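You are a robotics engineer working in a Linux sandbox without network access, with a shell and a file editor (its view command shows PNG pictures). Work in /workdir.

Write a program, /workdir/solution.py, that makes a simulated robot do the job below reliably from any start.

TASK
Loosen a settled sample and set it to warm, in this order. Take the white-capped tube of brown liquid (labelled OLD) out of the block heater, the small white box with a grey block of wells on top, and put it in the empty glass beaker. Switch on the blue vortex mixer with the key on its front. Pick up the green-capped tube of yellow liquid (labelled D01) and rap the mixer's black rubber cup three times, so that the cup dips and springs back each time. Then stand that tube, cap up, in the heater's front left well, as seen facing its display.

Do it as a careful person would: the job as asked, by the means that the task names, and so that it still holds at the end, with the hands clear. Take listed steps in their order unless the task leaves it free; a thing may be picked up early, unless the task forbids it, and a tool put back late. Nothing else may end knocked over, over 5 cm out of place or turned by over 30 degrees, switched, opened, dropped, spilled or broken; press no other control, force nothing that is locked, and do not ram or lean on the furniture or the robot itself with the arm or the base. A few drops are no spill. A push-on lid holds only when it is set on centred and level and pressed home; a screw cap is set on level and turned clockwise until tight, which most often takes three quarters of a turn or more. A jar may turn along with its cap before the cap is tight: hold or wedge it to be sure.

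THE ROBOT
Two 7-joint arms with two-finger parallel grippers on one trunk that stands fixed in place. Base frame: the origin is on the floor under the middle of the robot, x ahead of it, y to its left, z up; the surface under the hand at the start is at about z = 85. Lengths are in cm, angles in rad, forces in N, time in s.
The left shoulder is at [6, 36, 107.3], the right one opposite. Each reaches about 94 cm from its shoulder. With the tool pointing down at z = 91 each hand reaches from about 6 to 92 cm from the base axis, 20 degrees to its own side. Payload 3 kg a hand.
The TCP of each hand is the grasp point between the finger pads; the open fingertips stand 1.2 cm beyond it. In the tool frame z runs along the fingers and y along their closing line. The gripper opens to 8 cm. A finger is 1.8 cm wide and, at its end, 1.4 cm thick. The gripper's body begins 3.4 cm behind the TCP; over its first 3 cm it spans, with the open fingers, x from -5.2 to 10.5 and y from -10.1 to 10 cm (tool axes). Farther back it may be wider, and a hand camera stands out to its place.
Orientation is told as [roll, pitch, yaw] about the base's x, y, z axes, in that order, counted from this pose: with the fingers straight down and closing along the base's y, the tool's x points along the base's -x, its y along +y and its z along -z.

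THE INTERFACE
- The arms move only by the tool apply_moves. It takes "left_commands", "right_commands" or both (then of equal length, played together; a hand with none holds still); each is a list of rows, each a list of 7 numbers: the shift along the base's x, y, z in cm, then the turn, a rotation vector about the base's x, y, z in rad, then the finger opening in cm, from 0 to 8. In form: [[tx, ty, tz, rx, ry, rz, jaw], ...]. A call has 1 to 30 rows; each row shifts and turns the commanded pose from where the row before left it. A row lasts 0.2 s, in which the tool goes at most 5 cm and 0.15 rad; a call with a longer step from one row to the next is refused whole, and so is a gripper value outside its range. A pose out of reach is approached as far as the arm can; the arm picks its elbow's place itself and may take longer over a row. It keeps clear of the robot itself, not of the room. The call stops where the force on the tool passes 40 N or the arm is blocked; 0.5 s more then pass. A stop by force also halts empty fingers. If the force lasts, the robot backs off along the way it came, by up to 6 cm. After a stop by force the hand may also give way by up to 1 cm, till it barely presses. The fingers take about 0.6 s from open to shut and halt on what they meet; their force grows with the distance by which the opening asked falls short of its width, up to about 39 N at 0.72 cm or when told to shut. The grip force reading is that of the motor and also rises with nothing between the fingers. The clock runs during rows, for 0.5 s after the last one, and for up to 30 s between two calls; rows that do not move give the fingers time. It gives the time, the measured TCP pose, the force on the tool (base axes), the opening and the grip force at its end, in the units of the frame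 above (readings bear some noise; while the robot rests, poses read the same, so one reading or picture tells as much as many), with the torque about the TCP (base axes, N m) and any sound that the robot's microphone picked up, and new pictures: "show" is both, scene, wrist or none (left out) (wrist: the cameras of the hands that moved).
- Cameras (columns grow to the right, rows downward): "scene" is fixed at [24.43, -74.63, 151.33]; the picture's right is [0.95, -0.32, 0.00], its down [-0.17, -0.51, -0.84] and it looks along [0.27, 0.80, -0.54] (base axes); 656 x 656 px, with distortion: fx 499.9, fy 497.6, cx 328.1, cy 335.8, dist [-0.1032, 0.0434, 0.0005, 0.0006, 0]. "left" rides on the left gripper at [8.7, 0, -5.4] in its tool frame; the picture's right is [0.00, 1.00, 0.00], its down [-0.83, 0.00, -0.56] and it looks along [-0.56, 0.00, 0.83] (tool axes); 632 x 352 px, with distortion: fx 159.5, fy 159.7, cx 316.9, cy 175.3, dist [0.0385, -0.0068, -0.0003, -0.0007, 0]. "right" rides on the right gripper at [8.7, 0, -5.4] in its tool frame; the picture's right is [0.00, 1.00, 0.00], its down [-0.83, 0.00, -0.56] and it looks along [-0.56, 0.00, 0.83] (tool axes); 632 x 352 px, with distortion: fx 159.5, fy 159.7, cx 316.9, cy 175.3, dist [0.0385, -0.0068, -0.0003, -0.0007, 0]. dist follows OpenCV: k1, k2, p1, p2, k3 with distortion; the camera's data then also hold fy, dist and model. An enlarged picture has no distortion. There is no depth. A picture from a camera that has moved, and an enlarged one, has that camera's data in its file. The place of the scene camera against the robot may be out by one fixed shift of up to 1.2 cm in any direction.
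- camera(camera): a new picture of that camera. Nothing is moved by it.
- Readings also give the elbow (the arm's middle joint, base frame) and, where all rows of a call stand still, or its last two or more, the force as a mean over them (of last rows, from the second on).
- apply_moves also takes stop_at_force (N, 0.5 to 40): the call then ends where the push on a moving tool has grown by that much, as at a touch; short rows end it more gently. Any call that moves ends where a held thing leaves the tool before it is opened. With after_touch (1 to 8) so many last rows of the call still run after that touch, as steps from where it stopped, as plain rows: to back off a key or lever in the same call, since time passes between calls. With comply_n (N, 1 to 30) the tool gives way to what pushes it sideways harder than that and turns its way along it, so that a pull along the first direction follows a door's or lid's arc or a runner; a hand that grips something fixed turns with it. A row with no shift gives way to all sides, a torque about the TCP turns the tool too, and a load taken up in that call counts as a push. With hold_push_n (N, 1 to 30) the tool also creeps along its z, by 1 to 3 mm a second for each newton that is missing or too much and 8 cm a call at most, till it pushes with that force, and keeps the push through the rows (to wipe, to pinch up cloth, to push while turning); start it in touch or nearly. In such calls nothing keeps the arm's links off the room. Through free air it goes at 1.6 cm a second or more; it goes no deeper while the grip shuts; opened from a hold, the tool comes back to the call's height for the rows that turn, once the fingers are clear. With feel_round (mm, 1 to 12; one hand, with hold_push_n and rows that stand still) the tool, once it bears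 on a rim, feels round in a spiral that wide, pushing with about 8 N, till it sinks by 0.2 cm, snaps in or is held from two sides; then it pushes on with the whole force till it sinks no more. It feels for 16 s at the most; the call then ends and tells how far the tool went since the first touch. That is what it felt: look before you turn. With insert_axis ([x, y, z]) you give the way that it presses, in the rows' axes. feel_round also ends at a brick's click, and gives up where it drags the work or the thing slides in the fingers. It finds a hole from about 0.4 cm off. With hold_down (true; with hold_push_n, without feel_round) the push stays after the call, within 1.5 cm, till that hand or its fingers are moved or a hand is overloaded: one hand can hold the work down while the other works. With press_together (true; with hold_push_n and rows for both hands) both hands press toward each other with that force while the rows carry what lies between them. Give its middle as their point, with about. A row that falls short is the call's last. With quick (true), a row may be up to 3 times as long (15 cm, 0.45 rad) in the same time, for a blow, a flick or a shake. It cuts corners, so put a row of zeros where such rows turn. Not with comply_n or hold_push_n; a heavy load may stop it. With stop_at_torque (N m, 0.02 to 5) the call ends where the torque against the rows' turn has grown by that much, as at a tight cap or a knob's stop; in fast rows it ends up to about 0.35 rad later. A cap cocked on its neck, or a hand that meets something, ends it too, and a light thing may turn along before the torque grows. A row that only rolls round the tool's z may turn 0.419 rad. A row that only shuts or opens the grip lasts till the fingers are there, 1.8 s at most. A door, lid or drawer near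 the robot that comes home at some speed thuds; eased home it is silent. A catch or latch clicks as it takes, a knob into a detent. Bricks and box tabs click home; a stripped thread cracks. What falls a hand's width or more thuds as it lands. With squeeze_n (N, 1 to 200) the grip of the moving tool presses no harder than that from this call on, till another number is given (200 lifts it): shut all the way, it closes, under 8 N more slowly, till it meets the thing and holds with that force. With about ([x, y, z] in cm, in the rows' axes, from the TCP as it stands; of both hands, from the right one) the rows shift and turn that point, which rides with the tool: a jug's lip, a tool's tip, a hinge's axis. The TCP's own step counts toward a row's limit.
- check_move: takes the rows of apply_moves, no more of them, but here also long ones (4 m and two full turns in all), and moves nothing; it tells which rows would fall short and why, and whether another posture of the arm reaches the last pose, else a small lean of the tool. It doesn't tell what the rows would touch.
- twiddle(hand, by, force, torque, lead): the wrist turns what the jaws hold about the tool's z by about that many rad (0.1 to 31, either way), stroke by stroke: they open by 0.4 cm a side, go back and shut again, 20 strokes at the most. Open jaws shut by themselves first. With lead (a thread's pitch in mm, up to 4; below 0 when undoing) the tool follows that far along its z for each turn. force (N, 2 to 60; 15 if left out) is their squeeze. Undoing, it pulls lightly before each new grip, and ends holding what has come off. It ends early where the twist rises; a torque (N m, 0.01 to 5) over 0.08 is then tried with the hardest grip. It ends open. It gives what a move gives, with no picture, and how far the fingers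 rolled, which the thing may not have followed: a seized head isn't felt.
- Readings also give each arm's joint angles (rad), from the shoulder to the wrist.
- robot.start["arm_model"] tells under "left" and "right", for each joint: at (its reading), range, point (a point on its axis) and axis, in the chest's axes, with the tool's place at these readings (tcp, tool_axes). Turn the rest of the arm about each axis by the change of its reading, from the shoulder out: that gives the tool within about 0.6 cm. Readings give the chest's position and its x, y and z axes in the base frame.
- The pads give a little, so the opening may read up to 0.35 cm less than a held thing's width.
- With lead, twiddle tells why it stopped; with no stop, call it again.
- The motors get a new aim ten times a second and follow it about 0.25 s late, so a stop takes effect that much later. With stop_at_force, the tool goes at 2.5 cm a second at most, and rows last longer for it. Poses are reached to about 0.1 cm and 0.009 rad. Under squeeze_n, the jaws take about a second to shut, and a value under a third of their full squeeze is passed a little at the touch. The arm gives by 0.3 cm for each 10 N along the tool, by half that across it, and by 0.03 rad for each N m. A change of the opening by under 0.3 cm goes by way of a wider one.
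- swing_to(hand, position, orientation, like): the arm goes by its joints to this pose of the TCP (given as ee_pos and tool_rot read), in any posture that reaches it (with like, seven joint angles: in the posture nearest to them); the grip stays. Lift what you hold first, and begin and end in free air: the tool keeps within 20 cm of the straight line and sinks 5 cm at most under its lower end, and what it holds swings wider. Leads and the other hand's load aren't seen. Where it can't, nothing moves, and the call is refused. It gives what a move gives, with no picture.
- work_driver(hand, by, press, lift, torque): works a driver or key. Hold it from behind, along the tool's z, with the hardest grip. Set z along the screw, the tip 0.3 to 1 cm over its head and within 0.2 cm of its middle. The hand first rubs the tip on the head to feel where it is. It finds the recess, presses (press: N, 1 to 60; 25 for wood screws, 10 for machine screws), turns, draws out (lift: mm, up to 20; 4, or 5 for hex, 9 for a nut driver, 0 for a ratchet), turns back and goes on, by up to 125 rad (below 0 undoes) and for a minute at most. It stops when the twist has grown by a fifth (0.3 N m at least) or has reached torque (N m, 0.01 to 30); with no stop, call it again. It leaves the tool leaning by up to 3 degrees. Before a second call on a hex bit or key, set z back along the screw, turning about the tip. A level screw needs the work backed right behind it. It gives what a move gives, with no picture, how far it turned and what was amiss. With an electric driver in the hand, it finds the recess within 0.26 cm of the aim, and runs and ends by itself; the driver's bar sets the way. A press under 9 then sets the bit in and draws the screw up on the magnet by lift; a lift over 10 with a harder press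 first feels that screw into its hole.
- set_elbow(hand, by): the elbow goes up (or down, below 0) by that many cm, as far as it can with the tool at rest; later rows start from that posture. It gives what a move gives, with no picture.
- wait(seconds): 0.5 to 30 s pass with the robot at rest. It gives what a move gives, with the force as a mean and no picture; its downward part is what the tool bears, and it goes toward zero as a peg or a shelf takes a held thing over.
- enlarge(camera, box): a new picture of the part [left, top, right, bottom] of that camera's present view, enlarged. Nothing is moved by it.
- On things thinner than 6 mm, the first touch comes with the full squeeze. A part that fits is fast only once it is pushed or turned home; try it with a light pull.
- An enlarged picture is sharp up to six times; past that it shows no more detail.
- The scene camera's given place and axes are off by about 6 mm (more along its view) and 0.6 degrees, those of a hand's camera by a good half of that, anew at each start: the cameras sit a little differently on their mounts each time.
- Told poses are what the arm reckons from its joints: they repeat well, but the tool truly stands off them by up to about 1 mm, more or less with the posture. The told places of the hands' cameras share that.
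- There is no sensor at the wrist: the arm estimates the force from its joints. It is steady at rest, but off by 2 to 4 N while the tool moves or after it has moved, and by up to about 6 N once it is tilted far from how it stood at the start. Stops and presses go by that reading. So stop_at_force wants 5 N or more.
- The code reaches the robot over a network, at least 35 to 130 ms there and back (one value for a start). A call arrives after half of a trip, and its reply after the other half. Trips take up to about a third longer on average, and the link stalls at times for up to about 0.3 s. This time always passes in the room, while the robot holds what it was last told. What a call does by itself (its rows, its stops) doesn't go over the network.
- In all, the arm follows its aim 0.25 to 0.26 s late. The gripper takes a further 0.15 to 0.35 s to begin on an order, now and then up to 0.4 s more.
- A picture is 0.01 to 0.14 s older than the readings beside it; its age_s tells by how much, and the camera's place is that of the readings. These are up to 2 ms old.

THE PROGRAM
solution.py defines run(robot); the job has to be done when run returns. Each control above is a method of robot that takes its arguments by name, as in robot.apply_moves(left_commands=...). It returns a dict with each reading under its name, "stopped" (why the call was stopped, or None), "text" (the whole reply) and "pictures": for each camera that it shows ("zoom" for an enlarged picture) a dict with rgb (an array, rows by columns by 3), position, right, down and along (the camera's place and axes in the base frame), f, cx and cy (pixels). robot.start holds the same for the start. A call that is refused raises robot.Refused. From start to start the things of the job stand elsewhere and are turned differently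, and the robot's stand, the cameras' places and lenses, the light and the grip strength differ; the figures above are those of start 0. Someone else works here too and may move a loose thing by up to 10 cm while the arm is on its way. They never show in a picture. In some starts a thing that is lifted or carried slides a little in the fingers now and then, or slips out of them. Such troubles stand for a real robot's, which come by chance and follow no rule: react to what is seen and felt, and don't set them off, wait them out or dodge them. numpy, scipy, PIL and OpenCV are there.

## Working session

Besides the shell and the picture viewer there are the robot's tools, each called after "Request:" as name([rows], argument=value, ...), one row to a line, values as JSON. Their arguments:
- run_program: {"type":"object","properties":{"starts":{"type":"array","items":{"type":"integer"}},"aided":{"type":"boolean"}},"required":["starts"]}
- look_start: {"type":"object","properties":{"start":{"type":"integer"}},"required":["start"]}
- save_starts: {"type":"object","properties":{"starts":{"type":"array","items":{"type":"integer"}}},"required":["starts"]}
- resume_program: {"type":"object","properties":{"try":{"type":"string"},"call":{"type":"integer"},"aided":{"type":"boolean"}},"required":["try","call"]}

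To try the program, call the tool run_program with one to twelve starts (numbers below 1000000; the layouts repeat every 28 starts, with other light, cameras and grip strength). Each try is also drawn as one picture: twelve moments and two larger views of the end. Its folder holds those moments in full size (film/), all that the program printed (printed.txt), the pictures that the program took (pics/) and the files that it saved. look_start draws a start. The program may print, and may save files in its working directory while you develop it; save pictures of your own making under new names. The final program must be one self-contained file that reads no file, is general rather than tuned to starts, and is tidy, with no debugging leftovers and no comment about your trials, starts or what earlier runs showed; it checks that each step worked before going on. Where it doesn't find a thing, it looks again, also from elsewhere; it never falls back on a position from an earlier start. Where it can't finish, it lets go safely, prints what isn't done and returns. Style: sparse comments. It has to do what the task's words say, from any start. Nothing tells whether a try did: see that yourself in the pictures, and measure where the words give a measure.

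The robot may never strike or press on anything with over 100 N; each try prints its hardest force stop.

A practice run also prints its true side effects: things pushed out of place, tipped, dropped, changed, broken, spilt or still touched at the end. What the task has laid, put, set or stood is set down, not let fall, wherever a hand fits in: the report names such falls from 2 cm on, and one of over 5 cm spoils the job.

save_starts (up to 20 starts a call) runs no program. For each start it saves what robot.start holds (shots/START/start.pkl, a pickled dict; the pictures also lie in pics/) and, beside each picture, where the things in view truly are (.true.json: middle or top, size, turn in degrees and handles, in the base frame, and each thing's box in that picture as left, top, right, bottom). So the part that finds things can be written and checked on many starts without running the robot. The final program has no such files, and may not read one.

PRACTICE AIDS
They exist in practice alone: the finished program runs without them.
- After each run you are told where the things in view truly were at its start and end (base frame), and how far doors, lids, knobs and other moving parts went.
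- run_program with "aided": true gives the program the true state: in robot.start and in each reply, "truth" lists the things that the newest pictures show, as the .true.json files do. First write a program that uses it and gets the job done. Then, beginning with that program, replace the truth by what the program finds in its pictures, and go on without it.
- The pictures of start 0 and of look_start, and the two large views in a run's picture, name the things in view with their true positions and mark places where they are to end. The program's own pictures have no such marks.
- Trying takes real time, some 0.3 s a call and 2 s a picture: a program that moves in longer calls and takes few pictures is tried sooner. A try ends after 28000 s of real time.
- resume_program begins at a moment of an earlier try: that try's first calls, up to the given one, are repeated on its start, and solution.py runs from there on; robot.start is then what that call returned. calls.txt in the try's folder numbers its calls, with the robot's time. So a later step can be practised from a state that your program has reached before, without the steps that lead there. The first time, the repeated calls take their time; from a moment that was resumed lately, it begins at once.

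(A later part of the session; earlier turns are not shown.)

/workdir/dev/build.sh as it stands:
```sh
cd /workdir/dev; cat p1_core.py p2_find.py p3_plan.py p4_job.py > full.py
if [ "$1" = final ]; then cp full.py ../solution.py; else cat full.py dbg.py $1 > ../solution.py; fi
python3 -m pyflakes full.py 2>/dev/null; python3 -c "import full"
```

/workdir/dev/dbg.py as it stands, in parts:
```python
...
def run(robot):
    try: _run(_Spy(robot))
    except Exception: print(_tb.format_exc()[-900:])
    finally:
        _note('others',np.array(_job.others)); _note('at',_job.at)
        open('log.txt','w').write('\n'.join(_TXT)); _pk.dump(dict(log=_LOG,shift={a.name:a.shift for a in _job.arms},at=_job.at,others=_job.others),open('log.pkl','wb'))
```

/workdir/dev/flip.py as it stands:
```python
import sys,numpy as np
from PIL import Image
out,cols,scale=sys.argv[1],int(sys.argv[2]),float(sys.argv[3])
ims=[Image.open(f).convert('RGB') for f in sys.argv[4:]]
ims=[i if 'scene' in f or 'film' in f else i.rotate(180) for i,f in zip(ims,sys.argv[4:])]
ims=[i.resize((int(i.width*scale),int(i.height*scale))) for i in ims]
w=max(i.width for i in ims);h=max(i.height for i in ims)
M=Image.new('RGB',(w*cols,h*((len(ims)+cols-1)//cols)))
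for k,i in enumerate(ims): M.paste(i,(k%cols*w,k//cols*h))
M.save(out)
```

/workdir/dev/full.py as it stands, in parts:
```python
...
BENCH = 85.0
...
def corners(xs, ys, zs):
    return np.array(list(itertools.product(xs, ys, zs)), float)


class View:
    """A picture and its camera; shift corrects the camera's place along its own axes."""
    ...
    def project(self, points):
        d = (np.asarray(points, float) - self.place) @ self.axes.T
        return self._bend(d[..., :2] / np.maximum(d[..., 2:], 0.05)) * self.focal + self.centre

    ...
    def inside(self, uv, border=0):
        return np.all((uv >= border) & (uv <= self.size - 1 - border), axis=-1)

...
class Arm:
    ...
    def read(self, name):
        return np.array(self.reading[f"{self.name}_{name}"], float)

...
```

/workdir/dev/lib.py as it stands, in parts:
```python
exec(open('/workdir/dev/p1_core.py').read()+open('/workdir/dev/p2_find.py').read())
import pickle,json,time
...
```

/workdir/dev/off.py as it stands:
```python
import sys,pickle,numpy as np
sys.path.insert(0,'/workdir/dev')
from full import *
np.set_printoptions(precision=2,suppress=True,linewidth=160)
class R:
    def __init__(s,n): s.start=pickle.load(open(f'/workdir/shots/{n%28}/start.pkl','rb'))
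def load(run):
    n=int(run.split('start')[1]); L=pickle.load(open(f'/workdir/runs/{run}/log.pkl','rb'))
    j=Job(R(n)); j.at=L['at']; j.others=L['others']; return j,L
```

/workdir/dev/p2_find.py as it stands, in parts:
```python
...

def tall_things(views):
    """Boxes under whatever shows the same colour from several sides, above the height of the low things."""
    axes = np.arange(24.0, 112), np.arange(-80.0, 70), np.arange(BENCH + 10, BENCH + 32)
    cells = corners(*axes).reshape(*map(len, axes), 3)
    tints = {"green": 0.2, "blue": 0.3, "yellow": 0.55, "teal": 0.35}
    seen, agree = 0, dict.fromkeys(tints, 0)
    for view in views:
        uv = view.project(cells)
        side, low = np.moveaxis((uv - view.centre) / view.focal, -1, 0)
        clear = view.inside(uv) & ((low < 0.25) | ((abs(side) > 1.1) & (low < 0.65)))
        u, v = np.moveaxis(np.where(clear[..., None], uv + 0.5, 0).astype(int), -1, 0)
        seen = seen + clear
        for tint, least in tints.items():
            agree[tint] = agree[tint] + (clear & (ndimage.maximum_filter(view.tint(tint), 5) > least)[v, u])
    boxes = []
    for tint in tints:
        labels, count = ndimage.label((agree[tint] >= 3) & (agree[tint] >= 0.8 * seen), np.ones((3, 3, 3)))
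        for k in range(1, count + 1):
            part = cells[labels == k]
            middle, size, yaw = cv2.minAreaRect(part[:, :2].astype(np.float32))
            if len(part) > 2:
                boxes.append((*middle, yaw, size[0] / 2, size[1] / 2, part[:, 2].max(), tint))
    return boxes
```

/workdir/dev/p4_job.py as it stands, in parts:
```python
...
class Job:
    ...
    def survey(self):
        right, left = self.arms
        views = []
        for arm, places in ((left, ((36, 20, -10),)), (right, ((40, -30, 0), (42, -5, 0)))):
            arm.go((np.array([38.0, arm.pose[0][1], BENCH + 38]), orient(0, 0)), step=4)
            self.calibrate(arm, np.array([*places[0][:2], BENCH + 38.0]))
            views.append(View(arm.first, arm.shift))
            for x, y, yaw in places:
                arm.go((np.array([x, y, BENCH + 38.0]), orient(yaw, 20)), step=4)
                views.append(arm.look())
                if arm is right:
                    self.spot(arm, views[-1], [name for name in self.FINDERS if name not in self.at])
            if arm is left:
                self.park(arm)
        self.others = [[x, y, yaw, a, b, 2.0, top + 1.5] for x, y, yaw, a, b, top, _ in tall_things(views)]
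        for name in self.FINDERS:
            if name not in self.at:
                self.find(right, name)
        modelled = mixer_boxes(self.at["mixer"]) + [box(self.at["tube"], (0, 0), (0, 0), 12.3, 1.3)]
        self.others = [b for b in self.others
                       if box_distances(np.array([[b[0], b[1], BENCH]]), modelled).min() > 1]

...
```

View /workdir/dev/m.png

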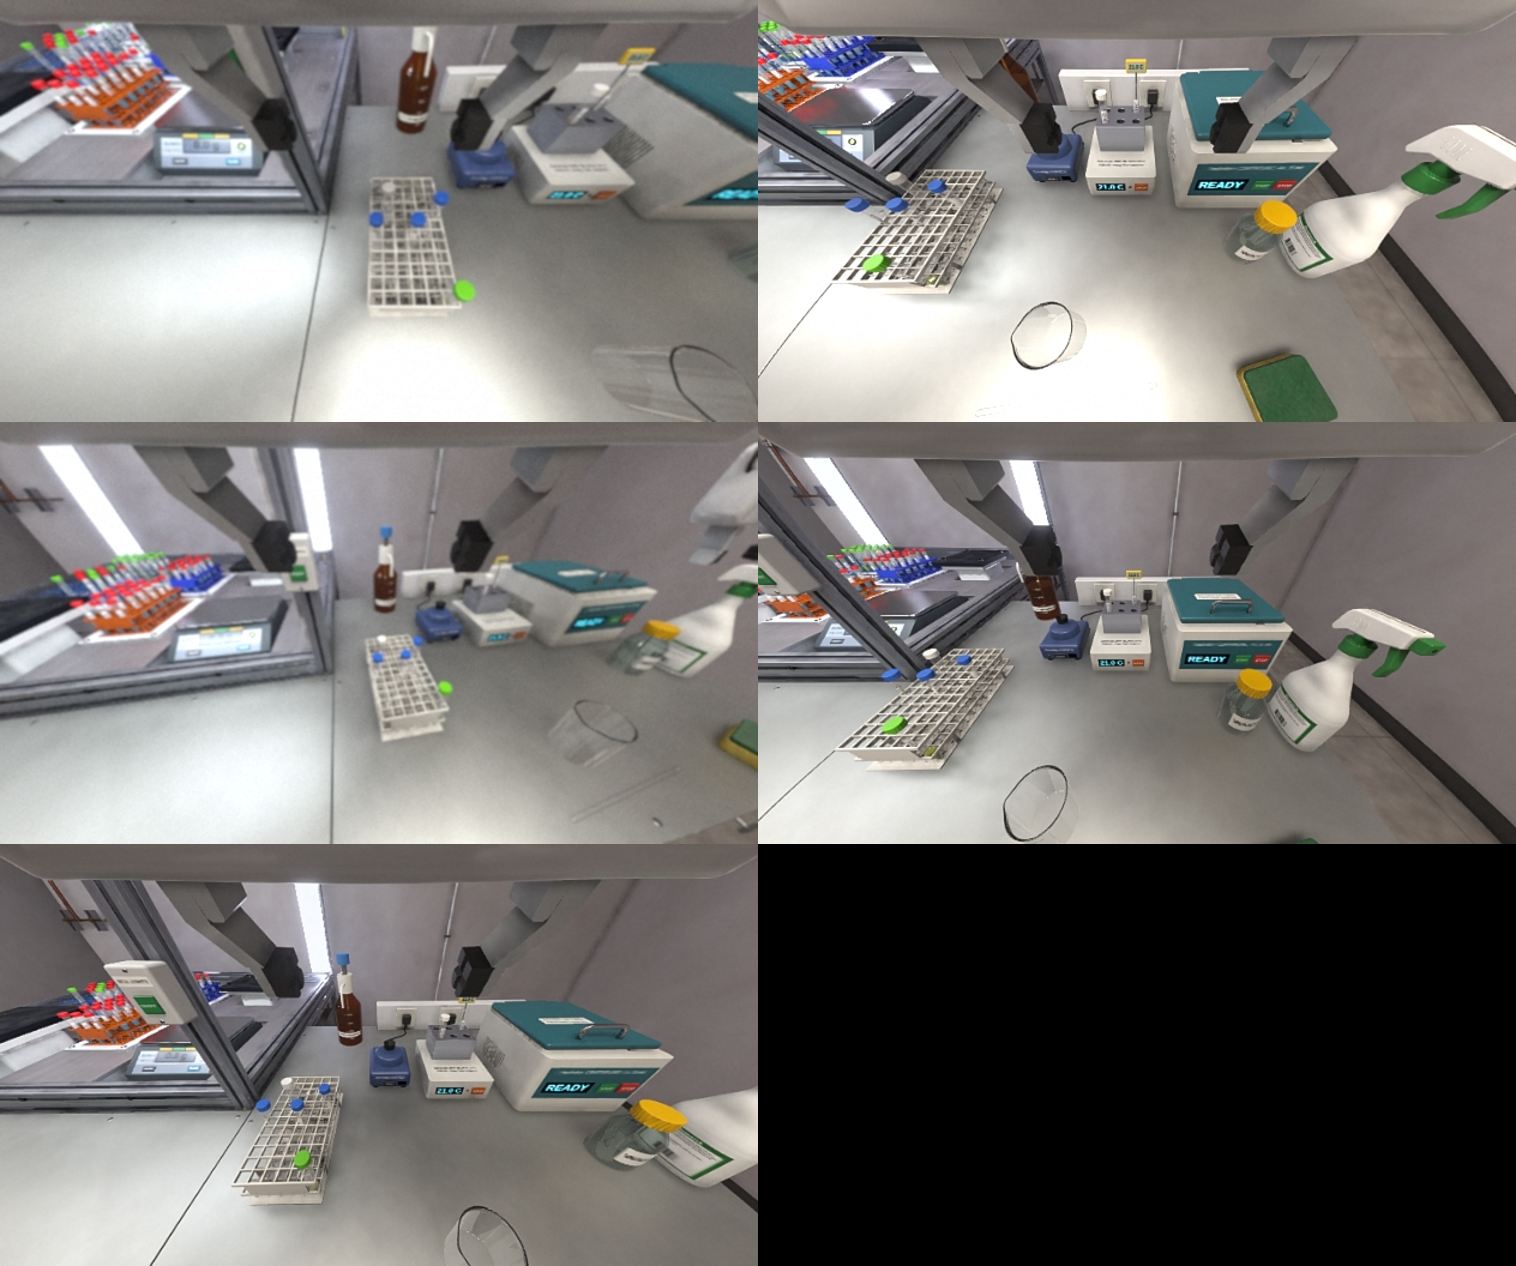

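```bash
cd /workdir; python3 - <<'E'
import re
p='dev/p2_find.py'; s=open(p).read()
i=s.index('def tall_things')
s=s[:i]+'''def tall_things(views):
    """Tops (x, y, z) of whatever shows the same colour from several sides, above the height of the low things."""
    axes = np.arange(24.0, 112), np.arange(-80.0, 70), np.arange(BENCH + 10, BENCH + 32)
    cells = corners(*axes).reshape(*map(len, axes), 3)
    tints = {"green": 0.2, "blue": 0.3, "yellow": 0.55, "teal": 0.35}
    seen, agree = 0, dict.fromkeys(tints, 0)
    for view in views:
        uv = view.project(cells)
        side, low = np.moveaxis((uv - view.centre) / view.focal, -1, 0)
        clear = view.inside(uv) & ((low < 0.25) | ((abs(side) > 1.1) & (low < 0.65)))
        u, v = np.moveaxis(np.where(clear[..., None], uv + 0.5, 0).astype(int), -1, 0)
        seen = seen + clear
        for tint, least in tints.items():
            agree[tint] = agree[tint] + (clear & (ndimage.maximum_filter(view.tint(tint), 3) > least)[v, u])
    solid = np.any([(votes >= 3) & (votes >= 0.85 * seen) for votes in agree.values()], axis=0)
    tops = {(x // 2, y // 2): (x, y, z) for x, y, z in sorted(cells[solid], key=lambda cell: cell[2])}
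    return np.array(list(tops.values())).reshape(-1, 3)
'''
open(p,'w').write(s)
p='dev/p4_job.py'; s=open(p).read()
s=s.replace('''        self.others = [[x, y, yaw, a, b, 2.0, top + 1.5] for x, y, yaw, a, b, top, _ in tall_things(views)]
''','''        self.others = [[x, y, 0, 0, 0, 2.0, top + 1.5] for x, y, top in tall_things(views)]
''')
open(p,'w').write(s)
E
sh dev/build.sh
cat >> dev/off.py <<'E'
import json,glob,cv2
def pic(run,name):
    d=json.load(open(f'/workdir/runs/{run}/pics/{name}.json')); d['rgb']=cv2.imread(f'/workdir/runs/{run}/pics/{name}.png')[...,::-1].copy(); return d
E
cat > dev/t.py <<'E'
from off import *
import time
j,L=load('009_start0')
print(json.load(open('/workdir/runs/009_start0/pics/007_left.json')))
vs=[View(pic('009_start0',n),L['shift']['left' if 'left' in n else 'right']) for n in ('000_left','007_left','000_right','015_right','023_right')]
t=time.time(); T=tall_things(vs); print(len(T),time.time()-t)
for x in range(110,22,-2):
    print(x,''.join((lambda m:'%2d'%(m[0,2]-85) if len(m) else ' .')(T[(T[:,0]//2==x//2)&(T[:,1]//2==y//2)]) for y in range(40,-80,-2)))
print('  ',''.join('%-10d'%y for y in range(40,-80,-10)))
E
cd dev; python3 t.py
```

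```text
{'position': [26.12, 21.73, 124.95], 'right': [0.1741, 0.9847, 0.0029], 'down': [0.574, -0.1039, 0.8122], 'along': [0.8001, -0.1397, -0.5834], 'f': 159.5, 'cx': 316.9, 'cy': 175.3, 'fy': 159.7, 'dist': [0.0385, -0.0068, -0.0003, -0.0007, 0], 'model': 'radial', 'age_s': 0.032}
326 0.33212924003601074
110  . . . . . . . . . . . . . . . . . . . . . . . . . . . . . . . . . . . . . . . . . . . . . . . . . . . . . . . . . . . .
108  . . . . . . . . . . . . . . . . . . . . . . . . . . . . . . . . . . . . . . . . . . . . . . . . . . . . . . . . . . . .
106  . . . . . . . . . . . . . . . . . . . . . . . . . . . . . . . . . . . . . . . . . . . . . . . . . . . . . . . . . . . .
104  . . . . . . . . . . . . . . . . . . . . . . . . . . . . . . . . . . . . . . . . . . . . . . . . . . . . . . . . . . . .
102  . . . . . . . . . . . . . . . . . . . . . . . . . . . . . . . . . . . . . . . . . . . . . . . . . . . . . . . . . . . .
100  . . . . . . . . . . . . . . . . . . . . . . . . . . . . . . . . . . . . . . . . . . . . . . . . . . . . . . . . . . . .
98  . . . . . . . . . . . . . . . . . . . . . . . . . . . . . . . . . . . . . . . . . . . . . . . . . . . .10101010101010 .
96  . . . . . . . . . . . . . . . . . . . . . . . . . . . . . . . . . . . . . . . . . . . . . . . . . .1111111111111111 . .
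94  . . . . . . . . . . . . . . . . . . . . . . . . . . . . . . . . . . . . . . . . . . . . . . . . .1212121212121212 . . .
92  . . . . . . . . . . . . . . . . . . . . . . . . . . . . . . . . . . . . . . . . . . . . . . .13131313131313131312 . . .
90  . . . . . . . . . . . . . . . . . . . . . . . . . . . . . . . . . . . . . . . . . . . . . .141414141414141414141010 . .
88  . . . . . . . . . . . . . . . . . . . . . . . . . . . . . . . . . . . . . . . . . . . . .15151515151515151515111110 . .
86  . . . . . . . . . . . . . . . . . . . . . . . . . . . . . . . . . . . . . . . . . . .161616161616161616161512111011 . .
84  . . . . . . . . . . . . . . . . . . . . . . . . . . . . . . . . . . . . . . . . . . .161616171717171716121211121211 . .
82  . . . . . . . . . . . . . . . . . . . . . . . . . . . . . . . . . . . . . . . . .171717171717181817131313111313121110 .
80  . . . . . . . . . . . . . . . . . . . . . . . . . . . . . . . . . . . . . . . .181818181818181818141414141413131211 . .
78  . . . . . . . . . . . . . . . . . . . . . . . . . . . . . . . . . . . . . . . .191919191919191515151415151314141211 . .
76  . . . . . . . . . . . . . . . . . . . . . . . .1010 . . . . . . . . . . . . . .2020202020171616151516151516151312 . . .
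74  . . . . . . . . . . . . . . . . . . . . . . . .1111 . . . . . . . . . . . . . .21212118181716171717151717161513 . . . .
72  . . . . . . . . . . . . . . . . . . . . . . . .1211 . . . . . . . . . . . . . .222019181716181717171817161615 . . . . .
70  . . . . . . . . . . . . . . . . . . . . . . . .1210 . . . . . . . . . . . . . .2020181717191718191818181716 . . . . . .
68  . . . . . . . . . . . . . . . . . . . . . . . .1110 . . . . . . . . . . . . . .19181821201920201918191818 . . . . . . .
66  . . . . . . . . . . . . . . . . . . . . . . . .11 . . . . . . . . . . . . . . .192221202121201920191918 . . . . . . . .
64  . . . . . . . . . . . . . . . . . . . . . . . . . . . . . . . . . . . . . . . .2222212221202120201910 . . . . . . . . .
62  . . . . . . . . . . . . . . . . . . . . . . . . . . . . . . . . . . . . . . .23222322212221212011 . . . . . . . . . . .
60  . . . . . . . . . . . . . . . . .1212 . . . . . . . . . . . . . . . . . . . .232323232222211311 . . . . . . . . . . . .
58  . . . . . . . . . . . . . . . . .1313 . . . . . . . . . . . . . . . . . . . .232423231514 . . . . . . . . . . . . . . .
56  . . . . . . . . . . . .13 . .1312 . . . . . . . . . . . . . . . . . . . . . .242416 . . . .13131210 . . . .2019 . . . .
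54  . . . . . . . . . . . .13 . .13 . . . . . . . . . . . . . . . . . . . . . . . .17 . . . .15141412 . .2222222019 . . .18
52  . . . . . . . . . . . . . . . . . . . . . . . . . . . . . . . . . . . . . . . . . . . .1615141411 .24242321 . . . . . .
50  . . . . . . . . . . . . . . . . . . . . . . . . . . . . . . . . . . . . . . . . . . .16161514 . .24242322 . . . . . . .
48  . . . . . . . . . . . . . . . . . . . . . . . . . . . . . . . . . . . . . . . . . . . . . . . . . . . . . . . . . . . .
46  . . . . . . . . . . . . . . . . .1313 . . . . . . . . . . . . . . . . . . . . . . . . . . . . . . . . . . . . . . . . .
44  . . . . . . . . . . . . . . . . .1212 . . . . . . . . . . . . . . . . . . . . . . . . . . . . . . . . . . . . . . . . .
42  . . . . . . . . . . . . . . . . . . . . . . . . . . . . . . . . . . . . . . . . . . . . . . . . . . . . . . . . . . . .
40  . . . . . . . . . . . . . . . . . . . . . . . . . . . . . . . . . . . . . . . . . . . . . . . . . . . . . . . . . . . .
38  . . . . . . . . . . . . . . . . . . . . . . . . . . . . . . . . . . . . . . . . . . . . . . . . . . . . . . . . . . . .
36  . . . . . . . . . . . . . . . . . . . . . . . . . . . . . . . . . . . . . . . . . . . . . . . . . . . . . . . . . . . .
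34  . . . . . . . . . . . . . . . . . . . . . . . . . . . . . . . . . . . . . . . . . . . . . . . . . . . . . . . . . . . .
32  . . . . . . . . . . . . . . . . . . . . . . . . . . . . . . . . . . . . . . . . . . . . . . . . . . . . . . . . . . . .
30  . . . . . . . . . . . . . . . . . . . . . . . . . . . . . . . . . . . . . . . . . . . . . . . . . . . . . . . . . . . .
28  . . . . . . . . . . . . . . . . . . . . . . . . . . . . . . . . . . . . . . . . . . . . . . . . . . . . . . . . . . . .
26  . . . . . . . . . . . . . . . . . . . . . . . . . . . . . . . . . . . . . . . . . . . . . . . . . . . . . . . . . . . .
24  . . . . . . . . . . . . . . . . . . . . . . . . . . . . . . . . . . . . . . . . . . . . . . . . . . . . . . . . . . . .
   40        30        20        10        0         -10       -20       -30       -40       -50       -60       -70       
```

```bash
cd /workdir; python3 - <<'E'
p='dev/p4_job.py'; s=open(p).read()
s=s.replace("(right, ((40, -30, 0), (42, -5, 0))))","(right, ((40, -30, 0), (70, -35, 0), (68, -5, 15), (42, -5, 0))))")
open(p,'w').write(s)
E
sed -i "s/_note('others',np.array(_job.others)); //" dev/dbg.py; sh dev/build.sh
```

```text
(no output)
```

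Request:
run_program(starts=[0], aided=true)

```text
start 0: the program ran to its end; ended at 100 s after 79 calls; force stops 0; side effects: none; picture: runs/010_start0/film.png
truly, at the start (base frame, cm): waste tube middle [78.0, -22.5, 98.5], turned -90.0 degrees; lab beaker middle [37.8, -17.6, 89.7], turned -85.0 degrees; vortex mixer key middle [70.9, -8.5, 87.6], slid to -0.0 (shut 0.0, open 0.2); test tube middle [46.1, 5.8, 91.2], turned -90.0 degrees; vortex cup middle [78.0, -8.5, 95.5], slid to -0.0 (shut 0.0, open 0.3); front left heater well top [78.0, -22.5, 92.6], turned -90.0 degrees; cell light button middle [60.8, 29.0, 114.0], slid to -0.0 (shut 0.0, open 0.2); tube cap middle [56.0, 16.2, 96.7], turned -140.0 degrees; tube cap middle [56.0, 10.0, 96.7], turned -118.0 degrees; tube cap middle [46.1, 5.8, 96.7], turned -90.0 degrees; tube cap middle [62.0, 14.1, 96.7], turned -136.0 degrees; tube cap middle [60.0, 5.8, 96.7], turned -43.0 degrees; empty tube middle [56.0, 16.2, 91.2], turned -140.0 degrees; empty tube middle [56.0, 10.0, 91.2], turned -118.0 degrees; balance tube middle [62.0, 14.1, 91.2], turned -136.0 degrees; empty tube middle [60.0, 5.8, 91.2], turned -43.0 degrees
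truly, at the end (base frame, cm): waste tube middle [38.0, -17.7, 91.3], turned -71.0 degrees; lab beaker middle [37.9, -17.7, 89.7], turned -85.0 degrees; vortex mixer key middle [70.9, -8.5, 87.6], slid to -0.0 (shut 0.0, open 0.2); test tube middle [78.0, -22.4, 98.5], turned -128.0 degrees; vortex cup middle [78.0, -8.5, 95.5], slid to -0.0 (shut 0.0, open 0.3); front left heater well top [78.0, -22.5, 92.6], turned -90.0 degrees; spray bottle trigger middle [48.3, -62.0, 107.5], turned to -0.0 degrees (shut 0.0, open 20.0); cell light button middle [60.8, 29.0, 114.0], slid to -0.0 (shut 0.0, open 0.2); bottle cap middle [53.0, -51.0, 97.6], turned -90.0 degrees; tube cap middle [38.0, -17.7, 96.8], turned -71.0 degrees; sponge middle [31.5, -49.5, 86.6]; waste bottle middle [53.0, -51.0, 91.7], turned -90.0 degrees; spray bottle middle [52.0, -62.0, 98.5], turned 0.0 degrees; tube cap middle [56.0, 16.2, 96.7], turned -140.0 degrees; stirring rod middle [30.5, -20.0, 85.3], turned -84.0 degrees
truly, parts that move: vortex mixer key slides from 0 (shut) to 2 (open) mm: -0 at the start, -0 to -0 on the way, -0 at the end; vortex cup slides from 0 (shut) to 3 (open) mm: -0 at the start, -0 to -0 on the way, -0 at the end; cell light button slides from 0 (shut) to 2 (open) mm: -0 at the start, -0 to -0 on the way, -0 at the end; spray bottle trigger turns from 0 (shut) to 20 (open) degrees: -0 at the start, -0 to -0 on the way, -0 at the end; heater key slides from 0 (shut) to 2 (open) mm: -0 at the start, -0 to -0 on the way, -0 at the end; centrifuge start key slides from 0 (shut) to 2 (open) mm: -0 at the start, -0 to -0 on the way, -0 at the end; centrifuge lid turns from 0 (shut) to 95 (open) degrees: -0 at the start, -0 to -0 on the way, -0 at the end; dispenser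 plunger slides from 0 (shut) to 28 (open) mm: -0 at the start, -0 to -0 on the way, -0 at the end
not done: []
```

```bash
cd /workdir; cut -c1-200 runs/010_start0/log.txt | sed "s/'//g"; ls runs/010_start0/pics | grep png | tr '\n' ' '
```

```text
1 1.4 l [go, survey] 4 [37.9, 16.24, 123.02] F [1.0, -1.2, -2.2] o 7.99 0.2   []
2 3.1 l [go, calibrate] 5 [36.08, 19.97, 123.06] F [0.3, -1.1, -0.2] o 0.0 27.2   []
3 3.8 l [grip, calibrate, survey] 1 [36.07, 19.96, 123.05] F [0.8, -0.9, -0.4] o 0.0 27.2   []
4 enlarge [zoom, calibrate, survey]
    fit_outlines -> [-0.08, 0.22, 0.09] [0.85]
    mount_shift -> [-0.22, 0.08, 0.09]
5 6.3 l [go, survey] 9 [35.9, 19.99, 122.92] F [-0.2, -0.8, -0.8] o 7.99 0.0   []
6 camera [look, survey, work]
7 9.4 l [go, park] 12 [31.97, 39.96, 123.95] F [0.7, -0.9, -0.5] o 7.99 0.0   []
8 10.5 r [go, survey] 3 [38.01, -29.45, 122.97] F [0.4, -1.2, -1.2] o 7.99 0.1   []
9 12.1 r [go, calibrate] 5 [40.0, -29.96, 123.1] F [-0.3, 3.2, -0.4] o 0.0 28.2   []
10 12.9 r [grip, calibrate, survey] 1 [40.04, -29.96, 123.06] F [0.2, 3.5, -1.3] o 0.0 27.7   []
11 enlarge [zoom, calibrate, survey]
    fit_outlines -> [-0.11, -0.01, -0.21] [0.83]
    mount_shift -> [0.01, 0.11, -0.21]
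12 15.1 r [go, survey] 8 [39.94, -30.07, 123.01] F [-1.1, 0.4, -1.2] o 7.99 0.0   []
13 camera [look, survey, work]
14 enlarge [zoom, spot, survey]
    fit_outlines -> [79.44, -60.1, -5.12] [0.0, 0.0, 0.08, 0.25, 0.29, 0.33]
    fit_wells -> None
15 enlarge [zoom, spot, survey]
    fit_outlines -> [77.04, -25.88, 0.75] [0.44, 1.0, 1.0, 0.67, 1.0, 0.4]
    fit_wells -> [77.04, -25.88, 0.75] [0.0, 1.0, 1.0, 0.0, 1.0, 0.0]
16 enlarge [zoom, spot, survey]
    fit_outlines -> [77.93, -8.36, -0.4] [0.25, 0.75, 0.48, 0.73]
    fit_mixer -> [77.93, -8.36, -0.4]
17 enlarge [zoom, spot, survey]
    fit_outlines -> [45.95, 6.06] [1.0]
18 enlarge [zoom, spot, survey]
19 18.7 r [go, survey] 8 [70.06, -35.19, 123.09] F [-0.4, -0.8, -1.7] o 7.99 0.1   []
20 camera [look, survey, work]
21 20.9 r [go, survey] 8 [68.01, -5.09, 123.07] F [0.0, -1.5, -1.7] o 7.99 0.0   []
22 camera [look, survey, work]
23 23.0 r [go, survey] 7 [41.99, -5.14, 122.82] F [0.0, -1.1, -3.4] o 7.99 0.1   []
24 camera [look, survey, work]
    plan carry the OLD tube 0.01 right [-0.5, 0.0, -0.87] 10.73
25 27.8 r [go, travel] 14 [75.08, -22.87, 110.16] F [-1.1, -0.8, -1.7] o 4.03 0.1   []
26 enlarge [zoom, see_wells, take_old]
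    fit_outlines -> [76.83, -26.03, 0.39] [0.35, 1.0, 1.0, 0.98, 1.0, 0.29]
    fit_wells -> [76.83, -26.03, 0.39] [0.0, 1.0, 1.0, 1.0, 1.0, 0.0]
27 28.9 r [go, grasp] 2 [75.57, -22.97, 106.01] F [1.0, -1.0, -1.8] o 4.03 0.0   []
28 30.3 r [go, grasp] 4 [77.8, -22.59, 102.05] F [-0.2, -0.2, -2.0] o 4.03 0.1   []
29 32.0 r [grip, grasp, take_old] 1 [77.84, -22.58, 102.02] F [-0.2, 0.6, -2.7] o 1.55 24.0   []
30 33.6 r [go, grasp] 5 [77.87, -22.53, 109.5] F [0.7, 0.1, -1.4] o 1.55 23.7   []
    plan reach into the beaker 0.01 29.97
31 37.1 r [go, travel] 14 [37.66, -17.82, 105.81] F [0.6, 0.1, -1.4] o 1.55 23.6   []
32 enlarge [zoom, put_in_beaker, work]
    fit_beaker -> [37.77, -17.87, 0.0]
33 38.0 r [go, put_in_beaker] 1 [37.75, -17.86, 105.71] F [-0.1, -0.9, -1.4] o 1.55 24.0   []
34 39.7 r [go, put_in_beaker] 6 [37.75, -17.91, 97.35] F [-0.5, 0.1, -0.6] o 1.55 24.3   []
35 40.9 r [push, lower, put_in_beaker] 3 [37.78, -17.92, 97.36] F [-0.5, 0.0, -1.2] o 1.55 24.5   []
36 42.7 r [lower, put_in_beaker] 6 [37.84, -17.85, 94.85] F [1.6, -0.3, 2.9] o 1.55 24.0   []
37 43.8 r [grip, put_in_beaker, work] 1 [37.81, -17.83, 94.7] F [-2.2, -1.6, -2.1] o 2.48 0.1   []
38 45.0 r [go, put_in_beaker] 3 [37.8, -17.84, 96.89] F [-1.3, -0.2, -2.6] o 2.48 0.1   []
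39 46.0 r [grip, put_in_beaker, work] 1 [37.75, -17.8, 96.87] F [-1.5, -0.2, -2.0] o 3.96 0.0   []
40 47.5 r [go, put_in_beaker] 5 [37.83, -17.84, 105.87] F [-0.9, 1.0, -2.5] o 3.96 0.1   []
41 enlarge [zoom, put_in_beaker, work]
    plan reach the mixers key 3.31 right
42 53.2 r [go, travel] 10 [65.27, -8.4, 101.95] F [-0.4, 0.1, -2.0] o 0.0 9.0   []
43 enlarge [zoom, see_mixer, switch_on]
    fit_outlines -> [77.93, -8.42, 0.39] [0.25, 0.81, 0.79, 0.5]
    fit_mixer -> [77.93, -8.42, 0.39]
    lamp_lit -> False
    plan reach the mixers key 3.7 [69.05, -8.89, 88.46, -7.0, -24.0, -9.61]
44 56.1 r [go, travel] 5 [67.85, -8.92, 88.46] F [0.7, -1.0, -1.0] o 0.0 8.9   []
45 enlarge [zoom, switch_on, work]
46 58.7 r [switch_on, work, run] 6 [67.89, -8.9, 88.51] F [1.9, -1.2, -1.0] o 0.0 9.3 click  
47 60.3 r [go, travel] 5 [65.36, -8.46, 102.04] F [-0.1, -0.4, -2.2] o 0.0 10.0   []
48 enlarge [zoom, see_mixer, switch_on]
    fit_outlines -> [77.95, -8.44, 0.26] [0.19, 0.83, 0.85, 0.46]
    fit_mixer -> [77.95, -8.44, 0.26]
    lamp_lit -> True
    plan carry D01 to both the cup and the well 0.0 right [-0.5, 0.0, -0.87]
    plan reach D01 0.0 46.47
49 66.2 r [go, travel] 9 [44.18, 4.12, 102.51] F [0.6, -1.7, -2.4] o 4.0 0.0   []
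50 enlarge [zoom, take_sample, work]
    fit_outlines -> [46.14, 5.95] [1.0]
    fit_cap -> [46.14, 5.95, 0.0]
51 67.6 r [go, grasp] 2 [44.63, 4.27, 98.81] F [-1.3, -0.2, -0.6] o 4.0 0.0   []
52 69.0 r [go, grasp] 4 [46.11, 5.93, 94.78] F [-1.3, 0.4, -1.0] o 4.0 0.1   []
53 70.8 r [grip, grasp, take_sample] 1 [46.13, 5.95, 94.76] F [0.3, 1.3, -1.4] o 1.59 30.8   []
54 73.1 r [go, grasp] 9 [46.1, 5.91, 108.34] F [-0.2, -0.3, -2.5] o 1.59 30.1   []
    plan reach the cup 0.0 20.96 0
55 76.4 r [go, travel] 12 [77.92, -8.44, 107.67] F [-0.5, -0.6, -1.6] o 1.59 30.6   []
56 enlarge [zoom, see_hold, rap]
57 enlarge [zoom, see_hold, rap]
    fit_outlines -> [1.91, 0.34, -0.01, 0.16, 0.02] [0.56, 0.98]
    fit_held_tube -> [5.16, -0.03, 7.99] [-0.53, 0.01, -0.85]
58 enlarge [zoom, rap, work]
    fit_outlines -> [77.94, -8.6] [0.52]
    fit_cup -> [77.94, -8.6, 0.26]
59 77.6 r [go, rap] 1 [78.1, -8.58, 106.56] F [-1.7, 0.1, -1.8] o 1.59 30.2   []
60 enlarge [zoom, rap, work]
61 79.1 r [rap, work, run] 4 [78.09, -8.64, 106.5] F [0.6, -0.2, -2.7] o 1.59 30.8 click  
62 80.4 r [rap, work, run] 4 [78.09, -8.64, 106.51] F [-1.0, -1.5, -2.4] o 1.59 31.0 click  
63 81.8 r [rap, work, run] 4 [78.17, -8.63, 106.44] F [-0.7, -1.6, -2.2] o 1.59 30.3 click  
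64 82.6 r [go, rap] 1 [78.09, -8.55, 107.84] F [-1.1, -0.1, -2.3] o 1.59 29.7   []
    plan reach the well 0.0 10.64
65 84.3 r [go, travel] 5 [77.92, -22.51, 109.52] F [-1.3, -0.2, -2.1] o 1.59 30.2   []
66 enlarge [zoom, see_hold, stand_in_well]
67 enlarge [zoom, see_hold, stand_in_well]
    fit_outlines -> [1.76, -0.03, -0.04, 0.04, 0.0] [0.65, 0.77]
    fit_held_tube -> [5.45, -0.02, 7.84] [-0.55, 0.0, -0.83]
68 enlarge [zoom, see_wells, stand_in_well]
    fit_outlines -> [76.84, -25.99, 0.19] [1.0, 1.0, 1.0, 0.48, 1.0, 0.4]
    fit_wells -> [76.84, -25.99, 0.19] [1.0, 1.0, 1.0, 0.0, 1.0, 0.0]
69 85.8 r [go, stand_in_well] 1 [78.06, -22.59, 108.77] F [0.3, -1.3, -1.9] o 1.59 30.4   []
70 enlarge [zoom, stand_in_well, work]
71 86.8 r [stand_in_well, work] 1 [77.99, -22.56, 108.55] F [-1.6, -1.6, -1.7] o 1.59 30.3   []
72 87.9 r [push, lower, stand_in_well] 3 [77.99, -22.56, 108.55] F [-1.5, -1.6, -1.4] o 1.59 30.7   []
73 91.3 r [lower, stand_in_well] 14 [78.0, -22.4, 102.32] F [-2.2, 0.1, 1.0] o 1.59 30.0   []
74 92.5 r [grip, stand_in_well, work] 1 [77.98, -22.4, 102.11] F [-2.1, 0.7, -2.8] o 4.0 0.0   []
75 93.9 r [go, stand_in_well] 4 [75.31, -22.99, 106.21] F [0.7, -1.0, -2.4] o 4.0 0.1   []
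76 95.0 r [go, travel] 2 [75.02, -23.01, 110.13] F [-2.9, -1.7, -2.8] o 4.0 0.1   []
77 enlarge [zoom, stand_in_well, work]
78 96.7 r [go, travel] 5 [62.06, -23.06, 114.98] F [-0.5, 1.2, -1.3] o 4.0 0.0   []
79 99.9 r [go, park] 13 [31.94, -39.98, 124.04] F [-0.3, -0.5, -0.4] o 4.0 0.1   []
at {heater: array([ 76.83550005, -25.98852364,   0.19273143]), mixer: array([77.93952049, -8.60120182,  0.26105337]), beaker: array([ 37.77, -17.87,   0.  ])}
000_left.png 000_right.png 000_scene.png 004_zoom.png 007_left.png 013_zoom.png 015_right.png 016_zoom.png 017_zoom.png 018_zoom.png 019_zoom.png 020_zoom.png 023_right.png 025_right.png 027_right.png 030_zoom.png 037_zoom.png 048_zoom.png 051_zoom.png 053_zoom.png 057_zoom.png 060_zoom.png 067_zoom.png 068_zoom.png 069_zoom.png 071_zoom.png 079_zoom.png 080_zoom.png 081_zoom.png 083_zoom.png 091_zoom.png 
```

View /workdir/runs/010_start0/film.png

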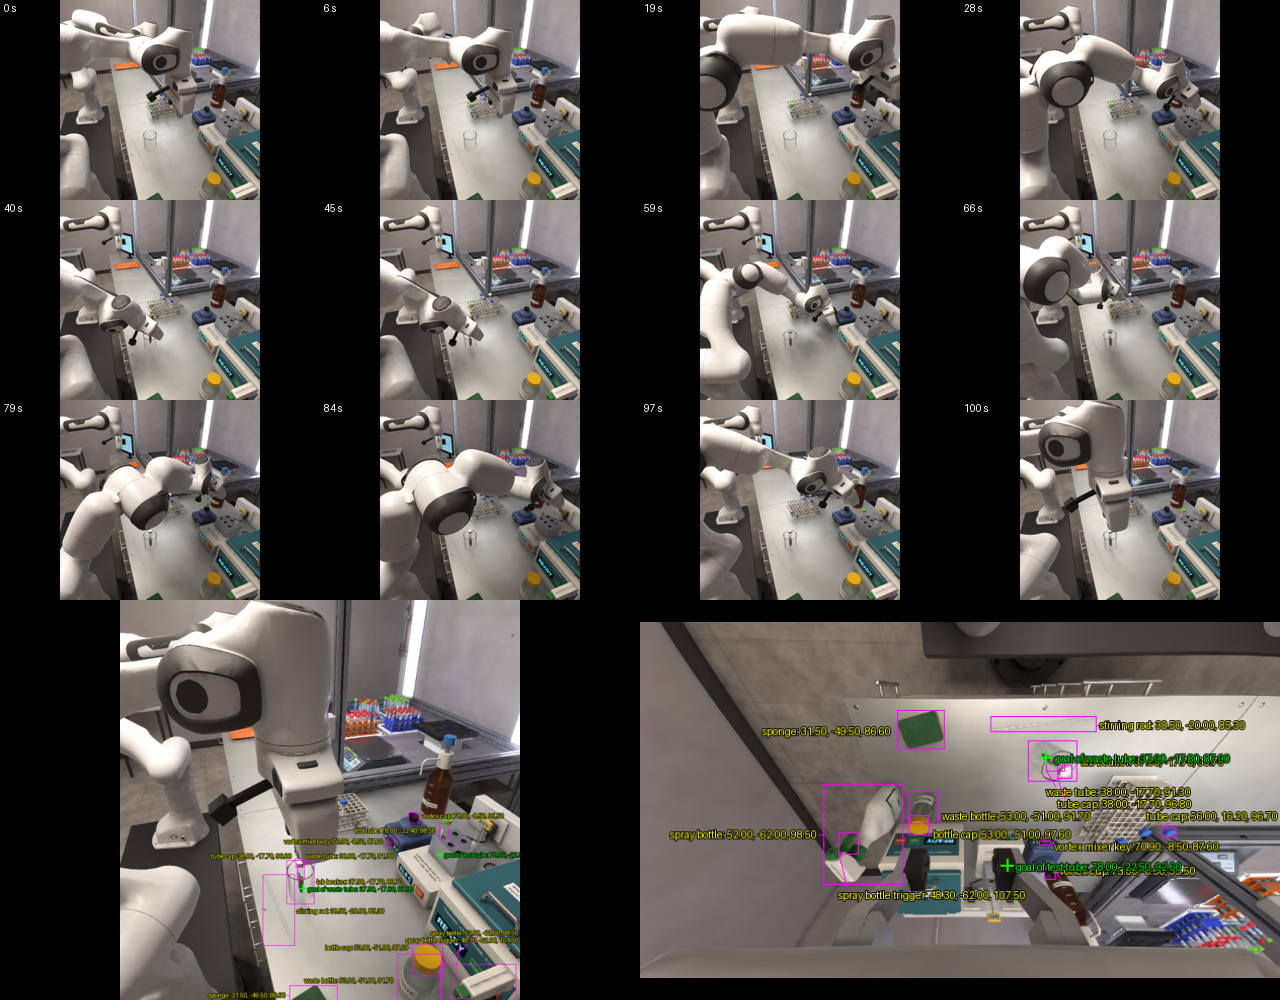

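```bash
cd /workdir; P=runs/010_start0/pics; python3 dev/flip.py dev/m.png 4 0.62 $P/0{30,37,48,51,53,57,60,67,68,69,71,79,80,81,83,91}_zoom.png; python3 -c "
from PIL import Image;print(Image.open('$P/030_zoom.png').size)"
```

```text
(632, 351)
```

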